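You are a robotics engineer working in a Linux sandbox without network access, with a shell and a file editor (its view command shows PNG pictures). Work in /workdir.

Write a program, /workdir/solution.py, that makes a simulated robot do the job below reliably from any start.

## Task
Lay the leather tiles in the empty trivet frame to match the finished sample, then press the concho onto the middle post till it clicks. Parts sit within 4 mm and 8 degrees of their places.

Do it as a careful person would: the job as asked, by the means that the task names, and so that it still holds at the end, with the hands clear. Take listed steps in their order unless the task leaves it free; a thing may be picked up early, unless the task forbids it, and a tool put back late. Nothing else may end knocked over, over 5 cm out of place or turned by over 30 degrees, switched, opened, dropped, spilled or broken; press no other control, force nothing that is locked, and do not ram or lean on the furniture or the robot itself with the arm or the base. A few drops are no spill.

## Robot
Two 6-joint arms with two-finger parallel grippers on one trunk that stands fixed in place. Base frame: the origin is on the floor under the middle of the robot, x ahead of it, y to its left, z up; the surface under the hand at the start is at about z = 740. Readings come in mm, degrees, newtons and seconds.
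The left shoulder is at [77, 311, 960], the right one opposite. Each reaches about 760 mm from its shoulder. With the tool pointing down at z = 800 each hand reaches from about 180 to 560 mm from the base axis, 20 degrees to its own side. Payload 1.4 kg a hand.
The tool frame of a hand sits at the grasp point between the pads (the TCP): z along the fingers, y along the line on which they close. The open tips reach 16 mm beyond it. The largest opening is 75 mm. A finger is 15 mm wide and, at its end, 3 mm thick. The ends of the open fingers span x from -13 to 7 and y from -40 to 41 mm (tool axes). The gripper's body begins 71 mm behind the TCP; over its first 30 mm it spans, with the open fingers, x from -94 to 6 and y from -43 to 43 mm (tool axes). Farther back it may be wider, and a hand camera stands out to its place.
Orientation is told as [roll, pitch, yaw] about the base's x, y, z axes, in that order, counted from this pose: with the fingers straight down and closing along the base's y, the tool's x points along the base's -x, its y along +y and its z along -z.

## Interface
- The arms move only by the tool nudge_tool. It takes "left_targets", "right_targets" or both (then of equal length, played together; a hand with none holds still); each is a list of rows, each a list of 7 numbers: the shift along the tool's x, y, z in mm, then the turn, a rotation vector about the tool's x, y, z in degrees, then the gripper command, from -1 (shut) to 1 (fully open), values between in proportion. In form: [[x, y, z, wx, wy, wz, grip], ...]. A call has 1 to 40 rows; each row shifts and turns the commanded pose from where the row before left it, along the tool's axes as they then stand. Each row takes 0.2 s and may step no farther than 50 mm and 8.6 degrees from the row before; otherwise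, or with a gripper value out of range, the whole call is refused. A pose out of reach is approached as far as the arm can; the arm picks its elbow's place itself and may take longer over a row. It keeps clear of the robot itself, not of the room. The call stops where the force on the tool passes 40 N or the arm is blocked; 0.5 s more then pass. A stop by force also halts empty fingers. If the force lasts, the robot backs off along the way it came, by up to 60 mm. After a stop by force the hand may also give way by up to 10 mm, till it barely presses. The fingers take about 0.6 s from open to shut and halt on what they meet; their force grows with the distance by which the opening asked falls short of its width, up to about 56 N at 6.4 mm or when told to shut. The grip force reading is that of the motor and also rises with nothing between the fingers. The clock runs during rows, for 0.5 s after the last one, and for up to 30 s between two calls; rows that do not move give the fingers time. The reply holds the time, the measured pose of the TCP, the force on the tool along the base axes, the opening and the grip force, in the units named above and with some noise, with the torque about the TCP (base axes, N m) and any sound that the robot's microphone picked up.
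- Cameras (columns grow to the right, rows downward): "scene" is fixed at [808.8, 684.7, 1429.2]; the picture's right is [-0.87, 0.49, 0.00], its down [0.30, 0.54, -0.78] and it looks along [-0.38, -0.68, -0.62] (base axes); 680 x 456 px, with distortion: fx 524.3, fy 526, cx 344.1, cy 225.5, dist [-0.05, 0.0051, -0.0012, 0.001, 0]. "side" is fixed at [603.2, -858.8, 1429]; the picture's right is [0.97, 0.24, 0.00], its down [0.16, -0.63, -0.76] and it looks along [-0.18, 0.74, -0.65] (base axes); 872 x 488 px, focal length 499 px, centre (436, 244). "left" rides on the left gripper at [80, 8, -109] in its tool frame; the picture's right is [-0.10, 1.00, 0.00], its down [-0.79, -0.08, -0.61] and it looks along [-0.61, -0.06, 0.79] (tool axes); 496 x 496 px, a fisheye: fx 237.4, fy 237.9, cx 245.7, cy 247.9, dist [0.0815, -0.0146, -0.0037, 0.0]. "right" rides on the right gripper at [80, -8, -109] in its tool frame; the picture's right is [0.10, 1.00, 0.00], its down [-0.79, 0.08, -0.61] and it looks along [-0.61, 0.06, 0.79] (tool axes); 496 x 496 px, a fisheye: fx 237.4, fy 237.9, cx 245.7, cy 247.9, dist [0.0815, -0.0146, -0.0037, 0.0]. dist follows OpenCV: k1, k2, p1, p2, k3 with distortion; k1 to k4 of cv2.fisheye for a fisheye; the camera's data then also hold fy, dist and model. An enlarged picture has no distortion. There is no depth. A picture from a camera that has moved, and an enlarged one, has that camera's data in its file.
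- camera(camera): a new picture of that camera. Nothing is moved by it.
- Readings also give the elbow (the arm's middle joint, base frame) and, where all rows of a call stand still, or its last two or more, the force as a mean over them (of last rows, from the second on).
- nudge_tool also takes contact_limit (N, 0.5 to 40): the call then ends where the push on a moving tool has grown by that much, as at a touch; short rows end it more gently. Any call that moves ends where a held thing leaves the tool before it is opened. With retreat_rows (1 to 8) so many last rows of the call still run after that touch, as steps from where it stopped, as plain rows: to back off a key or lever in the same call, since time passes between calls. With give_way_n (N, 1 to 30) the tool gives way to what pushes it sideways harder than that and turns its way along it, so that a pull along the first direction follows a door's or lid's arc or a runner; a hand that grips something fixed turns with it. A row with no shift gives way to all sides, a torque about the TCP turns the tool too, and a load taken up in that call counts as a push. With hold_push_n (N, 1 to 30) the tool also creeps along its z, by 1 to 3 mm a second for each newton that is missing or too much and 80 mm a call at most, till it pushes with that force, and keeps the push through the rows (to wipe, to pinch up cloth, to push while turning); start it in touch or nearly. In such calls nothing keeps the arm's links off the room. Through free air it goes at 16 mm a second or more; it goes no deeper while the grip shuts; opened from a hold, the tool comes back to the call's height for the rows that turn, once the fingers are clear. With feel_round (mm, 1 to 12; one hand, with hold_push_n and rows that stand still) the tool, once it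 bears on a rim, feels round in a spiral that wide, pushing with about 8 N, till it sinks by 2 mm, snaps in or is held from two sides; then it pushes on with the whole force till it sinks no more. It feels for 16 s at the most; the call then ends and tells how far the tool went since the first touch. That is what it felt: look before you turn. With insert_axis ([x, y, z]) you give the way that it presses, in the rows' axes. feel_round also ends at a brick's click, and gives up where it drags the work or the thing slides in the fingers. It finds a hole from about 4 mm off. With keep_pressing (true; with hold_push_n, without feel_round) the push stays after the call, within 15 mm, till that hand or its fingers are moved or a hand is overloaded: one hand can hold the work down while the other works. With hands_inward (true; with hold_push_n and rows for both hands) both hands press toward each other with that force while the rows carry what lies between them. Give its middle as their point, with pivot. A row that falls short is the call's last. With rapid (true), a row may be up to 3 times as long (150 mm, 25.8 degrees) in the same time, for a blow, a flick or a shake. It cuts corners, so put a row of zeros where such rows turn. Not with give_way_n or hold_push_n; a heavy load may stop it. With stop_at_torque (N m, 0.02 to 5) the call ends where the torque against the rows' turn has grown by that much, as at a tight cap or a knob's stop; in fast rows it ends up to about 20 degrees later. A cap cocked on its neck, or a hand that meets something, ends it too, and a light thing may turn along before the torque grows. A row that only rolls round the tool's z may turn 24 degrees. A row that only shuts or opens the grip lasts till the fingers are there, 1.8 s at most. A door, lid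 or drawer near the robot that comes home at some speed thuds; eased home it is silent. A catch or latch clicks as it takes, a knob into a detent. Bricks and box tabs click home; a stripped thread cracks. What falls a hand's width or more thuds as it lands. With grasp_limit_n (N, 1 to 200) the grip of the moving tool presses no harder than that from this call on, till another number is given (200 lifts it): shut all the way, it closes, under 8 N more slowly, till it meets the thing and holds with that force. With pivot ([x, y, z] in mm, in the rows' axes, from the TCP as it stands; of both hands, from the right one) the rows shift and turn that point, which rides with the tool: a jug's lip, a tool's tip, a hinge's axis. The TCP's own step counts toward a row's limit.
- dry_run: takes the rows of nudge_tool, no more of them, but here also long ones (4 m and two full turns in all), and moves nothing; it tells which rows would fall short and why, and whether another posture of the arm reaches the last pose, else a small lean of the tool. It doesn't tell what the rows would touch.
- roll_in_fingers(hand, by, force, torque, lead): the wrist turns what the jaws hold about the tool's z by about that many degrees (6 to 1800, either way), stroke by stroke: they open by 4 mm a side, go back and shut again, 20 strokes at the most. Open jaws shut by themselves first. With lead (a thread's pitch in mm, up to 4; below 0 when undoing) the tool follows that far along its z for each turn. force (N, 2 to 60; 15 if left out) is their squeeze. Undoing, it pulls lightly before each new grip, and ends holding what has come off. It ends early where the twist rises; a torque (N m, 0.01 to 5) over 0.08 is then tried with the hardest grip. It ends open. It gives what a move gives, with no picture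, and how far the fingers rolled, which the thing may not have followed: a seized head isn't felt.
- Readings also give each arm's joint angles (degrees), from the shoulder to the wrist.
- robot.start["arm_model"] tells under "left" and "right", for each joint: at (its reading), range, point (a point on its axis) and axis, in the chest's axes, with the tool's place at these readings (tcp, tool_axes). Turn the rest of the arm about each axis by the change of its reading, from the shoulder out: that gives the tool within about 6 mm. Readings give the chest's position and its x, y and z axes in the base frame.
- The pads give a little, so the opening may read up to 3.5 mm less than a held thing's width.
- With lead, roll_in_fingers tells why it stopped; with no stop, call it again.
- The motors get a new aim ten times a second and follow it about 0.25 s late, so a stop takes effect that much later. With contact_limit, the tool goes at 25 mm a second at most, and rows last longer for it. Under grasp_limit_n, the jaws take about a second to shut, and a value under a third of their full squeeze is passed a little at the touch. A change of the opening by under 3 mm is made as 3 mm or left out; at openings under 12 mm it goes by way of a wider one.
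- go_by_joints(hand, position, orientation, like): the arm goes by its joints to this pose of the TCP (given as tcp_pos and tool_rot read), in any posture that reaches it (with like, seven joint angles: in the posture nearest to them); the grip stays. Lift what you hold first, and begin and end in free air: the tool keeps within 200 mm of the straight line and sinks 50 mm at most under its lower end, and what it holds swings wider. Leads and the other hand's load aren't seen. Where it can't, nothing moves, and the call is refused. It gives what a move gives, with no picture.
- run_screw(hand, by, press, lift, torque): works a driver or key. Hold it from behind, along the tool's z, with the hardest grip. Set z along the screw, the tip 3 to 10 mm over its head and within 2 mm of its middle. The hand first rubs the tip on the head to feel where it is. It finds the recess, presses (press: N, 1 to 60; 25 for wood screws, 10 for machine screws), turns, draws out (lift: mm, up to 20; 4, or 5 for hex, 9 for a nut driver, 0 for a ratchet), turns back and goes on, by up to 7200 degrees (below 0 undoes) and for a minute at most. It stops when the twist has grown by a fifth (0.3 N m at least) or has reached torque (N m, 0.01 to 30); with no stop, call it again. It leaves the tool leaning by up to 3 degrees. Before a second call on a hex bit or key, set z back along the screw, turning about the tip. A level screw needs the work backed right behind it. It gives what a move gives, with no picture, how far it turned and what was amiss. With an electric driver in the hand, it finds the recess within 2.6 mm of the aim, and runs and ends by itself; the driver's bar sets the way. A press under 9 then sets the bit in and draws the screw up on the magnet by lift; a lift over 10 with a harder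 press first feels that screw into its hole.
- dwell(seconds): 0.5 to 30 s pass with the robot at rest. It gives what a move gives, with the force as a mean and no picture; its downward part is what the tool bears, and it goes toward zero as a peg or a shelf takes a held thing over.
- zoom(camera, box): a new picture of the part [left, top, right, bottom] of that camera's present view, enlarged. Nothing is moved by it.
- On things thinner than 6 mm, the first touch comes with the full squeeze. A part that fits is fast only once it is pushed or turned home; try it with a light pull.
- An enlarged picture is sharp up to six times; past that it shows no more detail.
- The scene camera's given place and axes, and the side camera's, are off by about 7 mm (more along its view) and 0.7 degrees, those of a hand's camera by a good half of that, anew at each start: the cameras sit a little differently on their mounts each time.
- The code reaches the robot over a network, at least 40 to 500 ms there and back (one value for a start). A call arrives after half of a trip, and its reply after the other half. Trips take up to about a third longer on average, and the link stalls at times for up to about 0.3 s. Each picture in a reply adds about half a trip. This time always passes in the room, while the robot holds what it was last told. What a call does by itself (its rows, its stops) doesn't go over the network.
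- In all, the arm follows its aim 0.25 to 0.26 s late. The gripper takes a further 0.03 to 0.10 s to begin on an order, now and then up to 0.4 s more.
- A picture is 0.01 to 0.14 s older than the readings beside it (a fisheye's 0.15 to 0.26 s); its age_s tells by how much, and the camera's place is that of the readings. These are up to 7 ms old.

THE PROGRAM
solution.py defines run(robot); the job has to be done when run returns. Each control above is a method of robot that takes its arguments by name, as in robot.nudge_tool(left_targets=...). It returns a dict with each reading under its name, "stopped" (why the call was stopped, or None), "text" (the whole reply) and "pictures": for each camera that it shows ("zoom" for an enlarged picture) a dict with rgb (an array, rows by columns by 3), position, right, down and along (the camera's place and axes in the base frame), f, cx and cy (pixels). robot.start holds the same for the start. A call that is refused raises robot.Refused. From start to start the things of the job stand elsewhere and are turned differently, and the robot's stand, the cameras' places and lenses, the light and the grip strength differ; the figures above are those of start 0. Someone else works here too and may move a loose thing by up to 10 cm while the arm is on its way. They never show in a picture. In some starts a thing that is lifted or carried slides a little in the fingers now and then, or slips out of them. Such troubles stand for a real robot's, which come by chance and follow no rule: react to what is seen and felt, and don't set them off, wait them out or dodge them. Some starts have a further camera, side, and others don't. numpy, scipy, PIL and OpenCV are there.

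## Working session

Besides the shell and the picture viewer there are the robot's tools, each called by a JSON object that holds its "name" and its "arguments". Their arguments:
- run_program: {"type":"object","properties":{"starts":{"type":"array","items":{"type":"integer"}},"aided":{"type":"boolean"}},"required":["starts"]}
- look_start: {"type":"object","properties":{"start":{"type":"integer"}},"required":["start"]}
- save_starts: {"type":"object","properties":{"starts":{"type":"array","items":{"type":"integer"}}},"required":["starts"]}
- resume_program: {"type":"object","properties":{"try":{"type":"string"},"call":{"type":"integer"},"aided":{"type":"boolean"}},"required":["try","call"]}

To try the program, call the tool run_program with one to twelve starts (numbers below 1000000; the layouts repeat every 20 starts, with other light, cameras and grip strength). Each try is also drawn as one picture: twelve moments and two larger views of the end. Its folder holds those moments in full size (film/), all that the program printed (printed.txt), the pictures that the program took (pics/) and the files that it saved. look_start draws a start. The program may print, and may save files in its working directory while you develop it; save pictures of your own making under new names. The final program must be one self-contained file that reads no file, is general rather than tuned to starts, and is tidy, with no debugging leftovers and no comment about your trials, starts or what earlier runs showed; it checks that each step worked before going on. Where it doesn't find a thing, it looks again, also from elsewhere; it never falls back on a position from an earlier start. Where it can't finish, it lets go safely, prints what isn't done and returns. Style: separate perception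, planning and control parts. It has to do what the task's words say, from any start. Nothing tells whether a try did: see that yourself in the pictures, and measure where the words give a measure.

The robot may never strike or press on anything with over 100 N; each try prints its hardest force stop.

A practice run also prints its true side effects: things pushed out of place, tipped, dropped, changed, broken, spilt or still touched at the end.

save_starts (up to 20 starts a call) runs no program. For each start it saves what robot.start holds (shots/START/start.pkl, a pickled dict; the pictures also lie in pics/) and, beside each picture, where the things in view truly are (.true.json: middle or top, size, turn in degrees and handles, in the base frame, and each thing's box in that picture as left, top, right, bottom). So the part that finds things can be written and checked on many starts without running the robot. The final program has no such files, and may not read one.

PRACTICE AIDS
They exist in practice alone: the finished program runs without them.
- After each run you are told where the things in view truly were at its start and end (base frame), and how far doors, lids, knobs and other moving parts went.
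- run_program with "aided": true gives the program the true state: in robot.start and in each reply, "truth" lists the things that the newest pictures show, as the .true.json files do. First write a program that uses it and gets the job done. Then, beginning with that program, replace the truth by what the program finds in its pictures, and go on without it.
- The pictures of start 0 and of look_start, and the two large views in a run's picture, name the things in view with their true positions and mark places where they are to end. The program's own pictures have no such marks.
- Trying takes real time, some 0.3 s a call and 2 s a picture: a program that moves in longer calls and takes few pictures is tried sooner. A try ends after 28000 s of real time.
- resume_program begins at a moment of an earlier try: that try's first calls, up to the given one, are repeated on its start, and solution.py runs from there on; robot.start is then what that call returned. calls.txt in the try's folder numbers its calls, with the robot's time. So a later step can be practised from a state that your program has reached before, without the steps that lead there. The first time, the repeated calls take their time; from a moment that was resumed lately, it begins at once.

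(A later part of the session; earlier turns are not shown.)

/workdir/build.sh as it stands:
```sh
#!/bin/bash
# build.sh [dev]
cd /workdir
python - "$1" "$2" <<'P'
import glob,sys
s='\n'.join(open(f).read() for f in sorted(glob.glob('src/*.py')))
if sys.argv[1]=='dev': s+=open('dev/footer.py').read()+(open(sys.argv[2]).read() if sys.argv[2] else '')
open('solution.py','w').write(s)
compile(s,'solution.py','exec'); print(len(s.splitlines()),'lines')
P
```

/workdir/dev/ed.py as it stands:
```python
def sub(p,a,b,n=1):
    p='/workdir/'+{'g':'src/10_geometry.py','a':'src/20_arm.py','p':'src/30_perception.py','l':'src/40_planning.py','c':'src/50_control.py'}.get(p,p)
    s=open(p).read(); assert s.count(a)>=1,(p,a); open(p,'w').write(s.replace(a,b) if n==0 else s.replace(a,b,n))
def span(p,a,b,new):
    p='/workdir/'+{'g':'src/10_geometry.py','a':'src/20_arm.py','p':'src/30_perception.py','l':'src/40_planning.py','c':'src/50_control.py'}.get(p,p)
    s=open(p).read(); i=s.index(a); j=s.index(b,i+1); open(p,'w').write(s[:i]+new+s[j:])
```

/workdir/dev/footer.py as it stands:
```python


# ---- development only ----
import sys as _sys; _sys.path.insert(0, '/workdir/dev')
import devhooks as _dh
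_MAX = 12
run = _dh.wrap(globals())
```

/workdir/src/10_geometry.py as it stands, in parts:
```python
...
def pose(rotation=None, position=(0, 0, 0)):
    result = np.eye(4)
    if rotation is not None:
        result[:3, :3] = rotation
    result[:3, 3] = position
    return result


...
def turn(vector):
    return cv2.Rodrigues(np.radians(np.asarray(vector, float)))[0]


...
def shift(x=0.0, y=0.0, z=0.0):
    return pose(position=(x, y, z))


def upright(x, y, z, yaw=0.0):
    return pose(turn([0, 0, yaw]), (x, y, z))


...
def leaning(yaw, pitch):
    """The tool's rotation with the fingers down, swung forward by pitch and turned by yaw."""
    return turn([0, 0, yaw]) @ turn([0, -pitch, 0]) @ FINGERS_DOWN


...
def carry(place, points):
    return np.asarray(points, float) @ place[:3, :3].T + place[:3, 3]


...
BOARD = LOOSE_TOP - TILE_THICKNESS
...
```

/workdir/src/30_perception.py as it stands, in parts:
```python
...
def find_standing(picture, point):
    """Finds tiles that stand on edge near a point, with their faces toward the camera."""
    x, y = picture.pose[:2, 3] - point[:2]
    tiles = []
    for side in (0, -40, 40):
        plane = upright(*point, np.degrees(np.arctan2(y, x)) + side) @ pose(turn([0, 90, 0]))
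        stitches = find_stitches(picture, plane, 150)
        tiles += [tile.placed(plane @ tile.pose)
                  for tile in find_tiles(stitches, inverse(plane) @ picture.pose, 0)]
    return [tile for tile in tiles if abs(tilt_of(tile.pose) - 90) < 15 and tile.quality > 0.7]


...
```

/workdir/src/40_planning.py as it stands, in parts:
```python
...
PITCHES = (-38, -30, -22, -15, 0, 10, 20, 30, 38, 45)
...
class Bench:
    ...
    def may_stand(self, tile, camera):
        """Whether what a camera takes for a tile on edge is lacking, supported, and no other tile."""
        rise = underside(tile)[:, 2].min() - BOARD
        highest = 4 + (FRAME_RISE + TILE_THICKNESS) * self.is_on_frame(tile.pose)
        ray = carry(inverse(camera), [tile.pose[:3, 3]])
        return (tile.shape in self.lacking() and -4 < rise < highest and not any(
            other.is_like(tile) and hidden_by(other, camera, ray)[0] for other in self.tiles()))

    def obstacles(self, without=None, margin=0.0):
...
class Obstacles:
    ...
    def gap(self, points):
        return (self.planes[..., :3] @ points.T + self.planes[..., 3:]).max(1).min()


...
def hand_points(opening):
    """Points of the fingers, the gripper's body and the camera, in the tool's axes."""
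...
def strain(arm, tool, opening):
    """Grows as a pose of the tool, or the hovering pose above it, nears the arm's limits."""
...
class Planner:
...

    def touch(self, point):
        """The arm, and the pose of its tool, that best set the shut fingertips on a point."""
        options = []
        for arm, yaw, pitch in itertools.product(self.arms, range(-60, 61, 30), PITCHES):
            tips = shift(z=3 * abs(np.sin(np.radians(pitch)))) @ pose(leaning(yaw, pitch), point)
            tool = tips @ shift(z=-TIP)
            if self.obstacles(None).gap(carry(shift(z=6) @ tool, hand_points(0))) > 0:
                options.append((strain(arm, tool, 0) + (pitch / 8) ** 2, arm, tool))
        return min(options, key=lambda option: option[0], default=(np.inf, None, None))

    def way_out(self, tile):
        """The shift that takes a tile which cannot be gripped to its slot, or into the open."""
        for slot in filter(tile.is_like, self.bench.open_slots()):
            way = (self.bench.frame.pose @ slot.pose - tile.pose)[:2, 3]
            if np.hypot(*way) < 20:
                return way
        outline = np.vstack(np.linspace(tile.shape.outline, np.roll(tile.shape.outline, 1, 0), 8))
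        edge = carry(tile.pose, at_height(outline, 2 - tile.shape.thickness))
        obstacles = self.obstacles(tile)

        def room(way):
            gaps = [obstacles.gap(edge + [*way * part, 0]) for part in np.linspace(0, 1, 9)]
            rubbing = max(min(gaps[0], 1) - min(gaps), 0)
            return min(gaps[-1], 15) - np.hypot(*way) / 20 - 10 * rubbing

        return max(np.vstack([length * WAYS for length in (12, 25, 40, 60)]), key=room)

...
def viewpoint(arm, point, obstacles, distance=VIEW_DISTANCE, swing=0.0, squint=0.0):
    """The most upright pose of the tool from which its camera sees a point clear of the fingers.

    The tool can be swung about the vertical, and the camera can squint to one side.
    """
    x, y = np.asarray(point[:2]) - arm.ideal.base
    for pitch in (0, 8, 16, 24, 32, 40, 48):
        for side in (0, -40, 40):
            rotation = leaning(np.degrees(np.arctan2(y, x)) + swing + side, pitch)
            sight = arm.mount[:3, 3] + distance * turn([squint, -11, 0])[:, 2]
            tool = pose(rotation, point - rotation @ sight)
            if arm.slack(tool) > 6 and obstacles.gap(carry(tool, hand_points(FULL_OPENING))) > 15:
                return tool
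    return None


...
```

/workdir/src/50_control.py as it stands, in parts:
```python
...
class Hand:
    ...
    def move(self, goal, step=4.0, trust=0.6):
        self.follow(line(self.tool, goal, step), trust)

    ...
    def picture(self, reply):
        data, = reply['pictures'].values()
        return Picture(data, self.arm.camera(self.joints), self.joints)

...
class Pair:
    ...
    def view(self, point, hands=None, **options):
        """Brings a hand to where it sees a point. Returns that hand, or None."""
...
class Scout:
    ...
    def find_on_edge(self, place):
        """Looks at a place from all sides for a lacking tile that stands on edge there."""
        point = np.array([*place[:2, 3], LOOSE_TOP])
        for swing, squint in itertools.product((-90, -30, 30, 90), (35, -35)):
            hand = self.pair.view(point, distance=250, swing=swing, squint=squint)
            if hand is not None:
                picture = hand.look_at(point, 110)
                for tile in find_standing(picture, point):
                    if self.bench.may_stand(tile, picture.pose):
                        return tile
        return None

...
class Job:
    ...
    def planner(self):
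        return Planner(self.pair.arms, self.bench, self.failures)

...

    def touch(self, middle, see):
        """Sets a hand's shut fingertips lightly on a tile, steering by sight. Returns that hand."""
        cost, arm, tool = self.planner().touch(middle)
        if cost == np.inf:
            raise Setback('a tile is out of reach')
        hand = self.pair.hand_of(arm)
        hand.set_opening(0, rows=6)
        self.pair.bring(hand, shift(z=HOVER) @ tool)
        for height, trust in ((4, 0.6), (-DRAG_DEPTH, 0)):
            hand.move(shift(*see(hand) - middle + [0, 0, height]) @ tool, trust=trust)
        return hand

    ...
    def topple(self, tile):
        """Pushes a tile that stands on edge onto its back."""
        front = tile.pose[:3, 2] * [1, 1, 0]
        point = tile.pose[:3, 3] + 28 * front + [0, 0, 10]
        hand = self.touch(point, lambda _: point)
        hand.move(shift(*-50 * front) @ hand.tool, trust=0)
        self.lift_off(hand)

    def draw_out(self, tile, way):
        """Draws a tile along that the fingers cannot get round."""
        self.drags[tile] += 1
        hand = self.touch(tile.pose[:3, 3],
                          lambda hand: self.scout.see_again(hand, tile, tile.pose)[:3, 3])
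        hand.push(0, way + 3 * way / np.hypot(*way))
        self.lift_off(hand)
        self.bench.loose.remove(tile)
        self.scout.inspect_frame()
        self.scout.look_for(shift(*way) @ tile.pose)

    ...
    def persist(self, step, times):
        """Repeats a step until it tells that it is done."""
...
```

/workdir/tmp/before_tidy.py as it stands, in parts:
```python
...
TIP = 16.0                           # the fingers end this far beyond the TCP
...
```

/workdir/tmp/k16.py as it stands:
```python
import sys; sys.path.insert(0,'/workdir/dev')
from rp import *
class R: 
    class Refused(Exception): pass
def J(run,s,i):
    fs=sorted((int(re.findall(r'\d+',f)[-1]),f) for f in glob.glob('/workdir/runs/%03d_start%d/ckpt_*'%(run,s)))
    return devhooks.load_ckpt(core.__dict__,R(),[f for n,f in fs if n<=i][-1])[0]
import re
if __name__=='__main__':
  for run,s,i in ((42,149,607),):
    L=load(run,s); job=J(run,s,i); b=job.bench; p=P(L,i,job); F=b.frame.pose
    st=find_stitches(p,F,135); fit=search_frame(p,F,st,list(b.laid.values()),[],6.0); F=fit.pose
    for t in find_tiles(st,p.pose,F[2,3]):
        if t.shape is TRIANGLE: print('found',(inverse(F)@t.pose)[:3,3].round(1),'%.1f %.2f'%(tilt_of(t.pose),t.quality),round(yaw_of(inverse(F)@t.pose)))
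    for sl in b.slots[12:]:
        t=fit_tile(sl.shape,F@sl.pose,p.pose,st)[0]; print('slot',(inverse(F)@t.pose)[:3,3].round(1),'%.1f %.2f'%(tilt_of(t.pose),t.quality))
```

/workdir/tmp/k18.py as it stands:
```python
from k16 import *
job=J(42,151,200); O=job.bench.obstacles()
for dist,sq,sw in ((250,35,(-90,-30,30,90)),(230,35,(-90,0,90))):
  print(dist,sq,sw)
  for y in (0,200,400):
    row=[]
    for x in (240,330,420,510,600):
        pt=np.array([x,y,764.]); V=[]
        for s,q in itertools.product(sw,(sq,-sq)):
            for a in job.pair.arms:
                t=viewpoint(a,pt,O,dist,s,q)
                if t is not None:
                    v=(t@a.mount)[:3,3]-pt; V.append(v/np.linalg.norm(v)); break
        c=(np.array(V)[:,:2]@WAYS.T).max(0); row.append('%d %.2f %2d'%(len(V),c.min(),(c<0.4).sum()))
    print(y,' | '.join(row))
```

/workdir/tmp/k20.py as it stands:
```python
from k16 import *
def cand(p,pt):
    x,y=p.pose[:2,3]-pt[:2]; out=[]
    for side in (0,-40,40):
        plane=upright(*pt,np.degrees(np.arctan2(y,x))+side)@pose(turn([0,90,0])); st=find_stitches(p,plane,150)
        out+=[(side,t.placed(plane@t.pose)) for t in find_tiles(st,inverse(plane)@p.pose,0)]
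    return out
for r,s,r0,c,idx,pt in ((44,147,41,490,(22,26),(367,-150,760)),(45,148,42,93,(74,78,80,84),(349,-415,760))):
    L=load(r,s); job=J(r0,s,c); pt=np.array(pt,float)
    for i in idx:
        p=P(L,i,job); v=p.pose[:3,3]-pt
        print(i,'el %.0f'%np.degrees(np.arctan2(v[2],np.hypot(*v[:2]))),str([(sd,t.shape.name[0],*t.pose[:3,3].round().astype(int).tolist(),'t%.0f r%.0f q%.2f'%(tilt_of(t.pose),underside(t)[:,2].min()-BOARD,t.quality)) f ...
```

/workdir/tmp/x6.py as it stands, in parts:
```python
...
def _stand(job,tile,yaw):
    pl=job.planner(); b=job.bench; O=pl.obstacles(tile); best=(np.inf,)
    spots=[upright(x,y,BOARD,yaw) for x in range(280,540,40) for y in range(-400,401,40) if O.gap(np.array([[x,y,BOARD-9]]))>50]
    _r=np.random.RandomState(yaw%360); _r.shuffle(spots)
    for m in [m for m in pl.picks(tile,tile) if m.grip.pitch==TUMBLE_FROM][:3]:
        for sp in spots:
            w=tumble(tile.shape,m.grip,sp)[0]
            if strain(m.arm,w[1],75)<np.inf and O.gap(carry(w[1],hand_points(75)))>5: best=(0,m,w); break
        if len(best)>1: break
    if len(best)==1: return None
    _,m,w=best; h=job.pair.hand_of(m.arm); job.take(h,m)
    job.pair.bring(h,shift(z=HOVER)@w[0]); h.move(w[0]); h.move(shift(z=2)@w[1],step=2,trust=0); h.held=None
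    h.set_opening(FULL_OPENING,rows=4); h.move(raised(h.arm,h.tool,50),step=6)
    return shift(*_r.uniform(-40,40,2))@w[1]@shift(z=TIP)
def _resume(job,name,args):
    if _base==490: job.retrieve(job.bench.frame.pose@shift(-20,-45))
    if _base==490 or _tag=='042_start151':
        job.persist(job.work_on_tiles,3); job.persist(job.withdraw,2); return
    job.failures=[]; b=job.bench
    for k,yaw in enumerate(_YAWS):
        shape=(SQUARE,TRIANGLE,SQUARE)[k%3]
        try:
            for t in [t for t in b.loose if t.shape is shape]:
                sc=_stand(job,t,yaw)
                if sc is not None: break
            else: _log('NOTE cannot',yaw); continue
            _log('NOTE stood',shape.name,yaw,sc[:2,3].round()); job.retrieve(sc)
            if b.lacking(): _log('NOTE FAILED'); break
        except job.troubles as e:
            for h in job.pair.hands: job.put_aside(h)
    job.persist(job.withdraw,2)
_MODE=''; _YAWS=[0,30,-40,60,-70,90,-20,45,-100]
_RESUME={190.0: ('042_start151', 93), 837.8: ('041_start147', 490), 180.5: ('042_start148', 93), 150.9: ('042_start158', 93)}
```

```bash
cd /workdir && sed -i 's/for side in (0,-40,40)/for side in range(-60,61,15)/' tmp/k20.py && cd tmp && python k20.py | cut -c1-330
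```

```text
22 el 53 [(-15, d, 424, -117, 766, t74 r-5 q0.72)]
26 el 53 [(-30, d, 404, -145, 844, t99 r68 q0.62), (-15, s, 342, -156, 780, t92 r8 q0.71), (-15, t, 413, -155, 821, t104 r46 q0.97), (0, t, 413, -155, 821, t104 r46 q0.97), (15, t, 409, -162, 810, t84 r45 q0.68)]
74 el 53 []
78 el 53 [(-45, d, 329, -414, 753, t87 r-31 q0.83)]
80 el 54 [(15, s, 325, -415, 761, t90 r-9 q0.98), (30, s, 325, -415, 762, t90 r-9 q0.98)]
84 el 53 [(0, s, 325, -414, 762, t90 r-9 q1.00)]
```

```bash
cd /workdir && python - <<'E'
import sys; sys.path.insert(0,'dev')
from ed import *
sub('l','''            rotation = leaning(np.degrees(np.arctan2(y, x)) + swing + side, pitch)
''','''            yaw = np.degrees(np.arctan2(y, x)) + swing + side
            rotation = leaning(yaw, pitch) @ turn([0.4 * squint, 0, 0])
''')
sub('l','turn([squint, -11, 0])','turn([0.6 * squint, -11, 0])')
sub('l','''    The tool can be swung about the vertical, and the camera can squint to one side.''','''    The tool can be swung about the vertical. To squint to one side, it leans that way a little
    and has the point near the edge of its picture.''')
sub('c','(35, -35)):\n            hand = self.pair.view(point, distance=250','(50, -50)):\n            hand = self.pair.view(point, distance=260')
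sub('l','-4 < rise < highest','-13 < rise < highest')
sub('p','for side in (0, -40, 40):\n        plane','for side in (0, -20, 20, -40, 40):\n        plane')
sub('tmp/k18.py','((250,35,(-90,-30,30,90)),(230,35,(-90,0,90)))','((260,50,(-90,-30,30,90)),)')
sub('tmp/x6.py','''spots=[upright(x,y,BOARD,yaw) for x in range(280,540,40) for y in range(-400,401,40) if O.gap(np.array([[x,y,BOARD-9]]))>50]''',
 '''spots=[upright(*t.pose[:2,3],BOARD,yaw)@shift(-25) for t in [tile]]+[upright(*s[:2,3],BOARD,yaw)@shift(-25) for s in b.spots if O.gap(carry(s,[[0,0,-20]]))>45]''')
sub('tmp/x6.py','''if strain(m.arm,w[1],75)<np.inf and''','''if max(strain(m.arm,x,75) for x in (w[0],w[1],shift(z=20)@w[0]))<12 and''')
sub('tmp/x6.py','''            for t in [t for t in b.loose if t.shape is shape]:''','''            for t in [t for t in b.loose[::-1 if k%2 else 1] if t.shape is shape]:''')
sub('tmp/x6.py',"'042_start151':","'':")
sub('tmp/x6.py','''    job.failures=[]; b=job.bench
''','''    job.failures=[]; b=job.bench; job.persist(job.work_on_tiles,4)
''')
E
./build.sh dev tmp/x6.py; cd tmp; python k18.py
```

```text
2302 lines
260 50 (-90, -30, 30, 90)
0 6 0.06  3 | 6 0.32  1 | 6 -0.41  6 | 6 -0.41  6 | 6 -0.59  6
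200 7 0.43  0 | 8 0.54  0 | 6 -0.31  5 | 6 -0.35  6 | 6 -0.46  6
400 8 0.42  0 | 8 0.57  0 | 6 -0.22  5 | 6 -0.31  6 | 6 -0.42  6
```

{"name": "resume_program", "arguments": {"try": "042_start158", "call": 93, "aided": true}}

```text
start 158: the program ran to its end; ended at 999 s after 384 calls; force stops 0; side effects: none; picture: runs/046_start158/film.png
truly, at the start (base frame, mm): leather diamond tile middle [373.0, 147.0, 754.0], turned 54.0 degrees; leather diamond tile middle [323.0, -403.0, 754.0], turned 146.0 degrees; leather diamond tile middle [575.0, -385.0, 754.0], turned 48.0 degrees; leather diamond tile middle [597.0, 259.0, 754.0], turned -95.0 degrees; leather diamond tile middle [294.0, 330.0, 754.0], turned -74.0 degrees; leather diamond tile middle [455.0, -136.0, 754.0], turned 0.0 degrees; leather diamond tile middle [563.0, 161.0, 754.0], turned -40.0 degrees; leather diamond tile middle [265.0, -305.0, 754.0], turned -84.0 degrees; leather triangle tile middle [369.0, 344.0, 754.0], turned -95.0 degrees; leather triangle tile middle [427.0, 231.0, 754.0], turned -15.0 degrees; leather triangle tile middle [473.0, -387.0, 754.0], turned -8.0 degrees; leather triangle tile middle [386.0, -320.0, 754.0], turned 146.0 degrees; leather square tile middle [451.0, 379.0, 754.0], turned -21.0 degrees; leather square tile middle [265.0, 180.0, 754.0], turned -46.0 degrees; leather square tile middle [331.0, -198.0, 754.0], turned -73.0 degrees; leather square tile middle [427.0, -229.0, 754.0], turned 24.0 degrees
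truly, at the end (base frame, mm): leather diamond tile middle [373.0, 147.0, 754.0], turned 54.0 degrees; leather diamond tile middle [323.0, -403.0, 754.0], turned 145.0 degrees; leather diamond tile middle [575.0, -385.0, 754.0], turned 48.0 degrees; leather diamond tile middle [442.0, 33.0, 762.0], turned 67.0 degrees; leather diamond tile middle [463.0, 11.0, 762.0], turned -158.0 degrees; leather diamond tile middle [455.0, -136.0, 754.0], turned 0.0 degrees; leather diamond tile middle [411.0, 36.0, 762.0], turned -67.0 degrees; leather diamond tile middle [387.0, 12.0, 762.0], turned 158.0 degrees; leather triangle tile middle [370.0, 344.0, 754.0], turned -95.0 degrees; leather triangle tile middle [575.0, 159.0, 760.0], turned -161.0 degrees; leather triangle tile middle [477.0, -459.0, 751.0], turned 96.0 degrees; leather triangle tile middle [386.0, -320.0, 754.0], turned 146.0 degrees; leather square tile middle [484.0, 411.0, 751.0], turned 35.0 degrees; leather square tile middle [320.0, 338.0, 760.0], turned 18.0 degrees; leather square tile middle [475.0, -404.0, 754.0], turned 49.0 degrees; leather square tile middle [419.0, -227.0, 754.0], turned 25.0 degrees
calls 385 real 399 s
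```

```bash
cd /workdir && for d in runs/046_*; do echo $d; grep -E "SETBACK|NOTE" $d/trace.txt | cut -c1-100; done
```

```text
runs/046_start158
[126] NOTE stood square 0 [453. 381.]
[136] NOTE on_edge? 453.2 381.0 767.9
[138] NOTE topple square 443.6 375.8 770.3 n -1.00 0.00 -0.00 q 0.98
[149] NOTE retrieved 0
[167] NOTE stood triangle 30 [ 487. -386.]
[167] NOTE retrieved 0
[182] NOTE stood square -40 [302. 350.]
[192] NOTE on_edge? 301.7 350.4 767.9
[204] NOTE topple square 287.1 329.2 772.5 n -0.76 0.65 -0.00 q 1.00
[215] NOTE retrieved 0
[228] NOTE stood square 60 [315. 296.]
[238] NOTE on_edge? 315.0 295.7 767.9
[243] NOTE topple square 313.5 300.9 771.8 n -0.51 -0.86 -0.01 q 1.00
[255] NOTE retrieved 0
[268] NOTE stood triangle -70 [555. 150.]
[278] NOTE on_edge? 555.3 150.5 774.2
[280] NOTE topple triangle 568.7 159.5 763.4 n -0.32 0.95 -0.01 q 0.84
[284] SETBACK a pose is out of reach
[301] NOTE stood square 90 [452. 352.]
[311] NOTE on_edge? 452.1 351.9 767.9
[317] NOTE topple square 481.2 371.5 769.8 n -0.01 -1.00 0.01 q 0.71
[328] NOTE retrieved 0
[332] SETBACK the fingers have no room
[344] SETBACK the fingers do not get to the triangle
[358] NOTE stood square -100 [ 494. -376.]
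[368] NOTE on_edge? 493.9 -376.1 767.9
[372] NOTE topple square 474.7 -388.5 772.9 n 0.17 0.99 -0.00 q 0.95
[383] NOTE retrieved 0
```

```bash
cd /workdir && python - <<'E'
import sys; sys.path.insert(0,'dev')
from ed import *
sub('l','''    x, y = np.asarray(point[:2]) - arm.ideal.base
    for pitch in (0, 8,''','''    x, y = np.asarray(point[:2]) - arm.ideal.base
    off_axis = np.clip(squint, -33, 33)
    for pitch in (0, 8,''')
sub('l','turn([0.4 * squint, 0, 0])','turn([squint - off_axis, 0, 0])')
sub('l','turn([0.6 * squint, -11, 0])','turn([off_axis, -11, 0])')
sub('l','''To squint to one side, it leans that way a little
    and has the point near the edge of its picture.''','''To squint to one side, it has the point near the
    edge of its picture, and leans for the rest.''')
sub('c','''        for swing, squint in itertools.product((-90, -30, 30, 90), (50, -50)):
            hand = self.pair.view(point, distance=260, swing=swing, squint=squint)''','''        for squint, swing, side in itertools.product((50, 33), (-90, -30, 30, 90), (1, -1)):
            hand = self.pair.view(point, distance=255, swing=swing, squint=side * squint)''')
span('l','    def touch(self, point):','    def way_out(','''    def touch(self, point, way):
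        """The arm, and the pose of its tool, that best set the shut fingertips on a point.

        From there they are to be shifted some way.
        """
        options = []
        for arm, yaw, pitch in itertools.product(self.arms, range(-60, 61, 30), PITCHES):
            tips = shift(z=3 * abs(np.sin(np.radians(pitch)))) @ pose(leaning(yaw, pitch), point)
            tool = tips @ shift(z=-TIP)
            if self.obstacles(None).gap(carry(shift(z=6) @ tool, hand_points(0))) > 0:
                cost = max(strain(arm, end, 0) for end in (tool, shift(*way) @ tool))
                options.append((cost + (pitch / 8) ** 2, arm, tool))
        return min(options, key=lambda option: option[0], default=(np.inf, None, None))

''')
sub('c','''    def touch(self, middle, see):
        """Sets a hand's shut fingertips lightly on a tile, steering by sight. Returns that hand."""
        cost, arm, tool = self.planner().touch(middle)''','''    def touch(self, middle, see, way=(0, 0)):
        """Sets a hand's shut fingertips lightly on a tile, steering by sight. Returns that hand."""
        cost, arm, tool = self.planner().touch(middle, way)''')
sub('c','''        front = tile.pose[:3, 2] * [1, 1, 0]
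        point = tile.pose[:3, 3] + 28 * front + [0, 0, 10]
        hand = self.touch(point, lambda _: point)
        hand.move(shift(*-50 * front) @ hand.tool, trust=0)
''','''        before, way = carry(tile.pose, [0, 0, 28]) + [0, 0, 10], -46 * tile.pose[:2, 2]
        hand = self.touch(before, lambda _: before, way)
        hand.move(shift(*way) @ hand.tool, trust=0)
''')
sub('c','tile, tile.pose)[:3, 3])','tile, tile.pose)[:3, 3], way)')
sub('tmp/x6.py','_YAWS=[0,30,-40,60,-70,90,-20,45,-100]','_YAWS=[110,-30,-110,20,70,-80]')
E
./build.sh dev tmp/x6.py
```

```text
2306 lines
```

{"name": "resume_program", "arguments": {"try": "041_start147", "call": 490, "aided": true}}

```text
start 147: the program ran to its end; ended at 1090 s after 118 calls; force stops 0; side effects: none; picture: runs/047_start147/film.png
truly, at the start (base frame, mm): leather diamond tile middle [447.0, 280.0, 754.0], turned 2.0 degrees; leather diamond tile middle [513.0, -456.0, 754.0], turned 33.0 degrees; leather diamond tile middle [439.0, -380.0, 754.0], turned -8.0 degrees; leather diamond tile middle [480.0, 79.0, 754.0], turned -176.0 degrees; leather diamond tile middle [296.0, 279.0, 754.0], turned -25.0 degrees; leather diamond tile middle [470.0, -290.0, 754.0], turned -83.0 degrees; leather diamond tile middle [560.0, 69.0, 754.0], turned 93.0 degrees; leather diamond tile middle [215.0, -405.0, 754.0], turned -84.0 degrees; leather triangle tile middle [260.0, 206.0, 754.0], turned -171.0 degrees; leather triangle tile middle [422.0, 206.0, 754.0], turned 42.0 degrees; leather triangle tile middle [397.0, -254.0, 754.0], turned 133.0 degrees; leather triangle tile middle [387.0, -493.0, 754.0], turned 7.0 degrees; leather square tile middle [546.0, 245.0, 754.0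], turned 147.0 degrees; leather square tile middle [325.0, 71.0, 754.0], turned -98.0 degrees; leather square tile middle [215.0, -290.0, 754.0], turned -45.0 degrees; leather square tile middle [290.0, -454.0, 754.0], turned -145.0 degrees
truly, at the end (base frame, mm): leather diamond tile middle [359.0, -66.0, 762.0], turned -67.0 degrees; leather diamond tile middle [359.0, -142.0, 762.0], turned 68.0 degrees; leather diamond tile middle [414.0, -89.0, 762.0], turned 23.0 degrees; leather diamond tile middle [335.0, -87.0, 762.0], turned 158.0 degrees; leather diamond tile middle [336.0, -121.0, 762.0], turned 23.0 degrees; leather diamond tile middle [390.0, -68.0, 762.0], turned 67.0 degrees; leather diamond tile middle [391.0, -144.0, 762.0], turned 113.0 degrees; leather diamond tile middle [413.0, -120.0, 762.0], turned 157.0 degrees; leather triangle tile middle [260.0, 206.0, 754.0], turned -171.0 degrees; leather triangle tile middle [375.0, -43.0, 762.0], turned 91.0 degrees; leather triangle tile middle [314.0, -106.0, 762.0], turned -180.0 degrees; leather triangle tile middle [437.0, -105.0, 762.0], turned 0.0 degrees; leather square tile middle [321.0, -50.0, 762.0], turned 45.0 degrees; leather square tile middle [429.0, -158.0, 762.0], turned -135.0 degrees; leather square tile middle [321.0, -159.0, 762.0], turned 46.0 degrees; leather square tile middle [429.0, -51.0, 762.0], turned 45.0 degrees
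calls 119 real 149 s
```

{"name": "resume_program", "arguments": {"try": "042_start148", "call": 93, "aided": true}}

```text
start 148: the program ran to its end; ended at 852 s after 298 calls; force stops 0; side effects: none; picture: runs/048_start148/film.png
truly, at the start (base frame, mm): leather diamond tile middle [378.0, 201.0, 754.0], turned -24.0 degrees; leather diamond tile middle [374.0, -103.0, 754.0], turned -75.0 degrees; leather diamond tile middle [592.0, -314.0, 754.0], turned 87.0 degrees; leather diamond tile middle [424.0, 312.0, 754.0], turned 95.0 degrees; leather diamond tile middle [338.0, 429.0, 754.0], turned 149.0 degrees; leather diamond tile middle [282.0, -25.0, 754.0], turned -84.0 degrees; leather diamond tile middle [477.0, 210.0, 754.0], turned -147.0 degrees; leather diamond tile middle [265.0, -255.0, 754.0], turned -84.0 degrees; leather triangle tile middle [481.0, 406.0, 754.0], turned -2.0 degrees; leather triangle tile middle [580.0, 195.0, 754.0], turned 3.0 degrees; leather triangle tile middle [499.0, -116.0, 754.0], turned -30.0 degrees; leather triangle tile middle [493.0, -336.0, 754.0], turned -51.0 degrees; leather square tile middle [572.0, 337.0, 754.0], turned -136.0 degrees; leather square tile middle [265.0, 230.0, 754.0], turned -46.0 degrees; leather square tile middle [265.0, -140.0, 754.0], turned -45.0 degrees; leather square tile middle [431.0, -216.0, 754.0], turned -32.0 degrees
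truly, at the end (base frame, mm): leather diamond tile middle [411.0, 85.0, 762.0], turned -68.0 degrees; leather diamond tile middle [374.0, -103.0, 754.0], turned -75.0 degrees; leather diamond tile middle [592.0, -314.0, 754.0], turned 87.0 degrees; leather diamond tile middle [442.0, 83.0, 762.0], turned 67.0 degrees; leather diamond tile middle [338.0, 429.0, 754.0], turned 149.0 degrees; leather diamond tile middle [282.0, -25.0, 754.0], turned -84.0 degrees; leather diamond tile middle [463.0, 60.0, 762.0], turned -157.0 degrees; leather diamond tile middle [388.0, 61.0, 762.0], turned 157.0 degrees; leather triangle tile middle [446.0, 327.0, 754.0], turned 115.0 degrees; leather triangle tile middle [502.0, 210.0, 754.0], turned -74.0 degrees; leather triangle tile middle [499.0, -116.0, 754.0], turned -30.0 degrees; leather triangle tile middle [493.0, -336.0, 754.0], turned -51.0 degrees; leather square tile middle [572.0, 337.0, 754.0], turned -136.0 degrees; leather square tile middle [265.0, 230.0, 754.0], turned -46.0 degrees; leather square tile middle [405.0, 210.0, 754.0], turned -115.0 degrees; leather square tile middle [431.0, -216.0, 754.0], turned -32.0 degrees
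calls 299 real 292 s
```

```bash
cd /workdir && for d in runs/04[78]_*; do echo $d; grep -E "SETBACK|NOTE" $d/trace.txt | cut -c1-100; done
```

```text
runs/047_start147
[10] NOTE on_edge? 367.2 -150.4 768.4
[20] NOTE topple triangle 379.6 -165.4 774.1 n 0.69 -0.71 -0.14 q 0.81
[31] NOTE inspect laid 14 worst 4.5 mm 0.6 deg loose 2 strays [('triangle', '-20.5 -49.9 10.6', 1)]
[31] NOTE retrieved 0
[31] NOTE straighten 4 -3.6 2.6
[60] NOTE inspect laid 14 worst 2.4 mm 0.5 deg loose 2 strays [('triangle', '-19.2 -54.1 10.8', 0)]
[81] SETBACK a pose is out of reach
[94] NOTE inspect laid 14 worst 2.2 mm 0.6 deg loose 2 strays []
[94] NOTE retrieved 0
runs/048_start148
[134] NOTE stood square 110 [ 258. -140.]
[144] NOTE on_edge? 257.8 -140.3 767.9
[148] NOTE topple square 272.6 -150.2 770.9 n 0.34 -0.94 -0.00 q 1.00
[159] NOTE retrieved 0
[177] NOTE stood triangle -30 [442. 228.]
[187] NOTE on_edge? 442.2 227.6 774.2
[189] NOTE topple triangle 483.1 215.3 762.5 n -0.86 0.51 -0.01 q 0.87
[200] NOTE retrieved 0
[200] NOTE cannot -110
[214] NOTE stood square 20 [402. 158.]
[225] NOTE on_edge? 402.0 158.5 767.9
[233] NOTE topple square 379.9 196.1 771.7 n -0.94 -0.34 -0.01 q 1.00
[244] NOTE retrieved 0
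[260] NOTE stood triangle 70 [415. 281.]
[270] NOTE on_edge? 415.1 280.7 774.2
[274] NOTE topple triangle 440.7 304.2 760.9 n -0.34 -0.94 -0.00 q 0.77
[285] NOTE retrieved 0
[296] SETBACK the fingers do not get to the square
```

```bash
cd /workdir && ls && cat build.sh && wc -l src/*.py && ./build.sh && wc -l solution.py && awk 'length>100' solution.py | head
```

```text
build.sh
dev
pics
runs
shots
solution.py
src
start0
tmp
#!/bin/bash
# build.sh [dev]
cd /workdir
python - "$1" "$2" <<'P'
import glob,sys
s='\n'.join(open(f).read() for f in sorted(glob.glob('src/*.py')))
if sys.argv[1]=='dev': s+=open('dev/footer.py').read()+(open(sys.argv[2]).read() if sys.argv[2] else '')
open('solution.py','w').write(s)
compile(s,'solution.py','exec'); print(len(s.splitlines()),'lines')
P
   203 src/10_geometry.py
   167 src/20_arm.py
   548 src/30_perception.py
   484 src/40_planning.py
   858 src/50_control.py
  2260 total
2264 lines
2264 solution.py
        return self.loose + [tile.placed(self.frame.pose @ tile.pose) for tile in self.laid.values()]
        """Whether what a camera takes for a tile on edge is lacking, supported, and no other tile."""
        blocks += [(tile.pose, tile.shape.border, 0) for tile in self.tiles() if tile is not without]
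```

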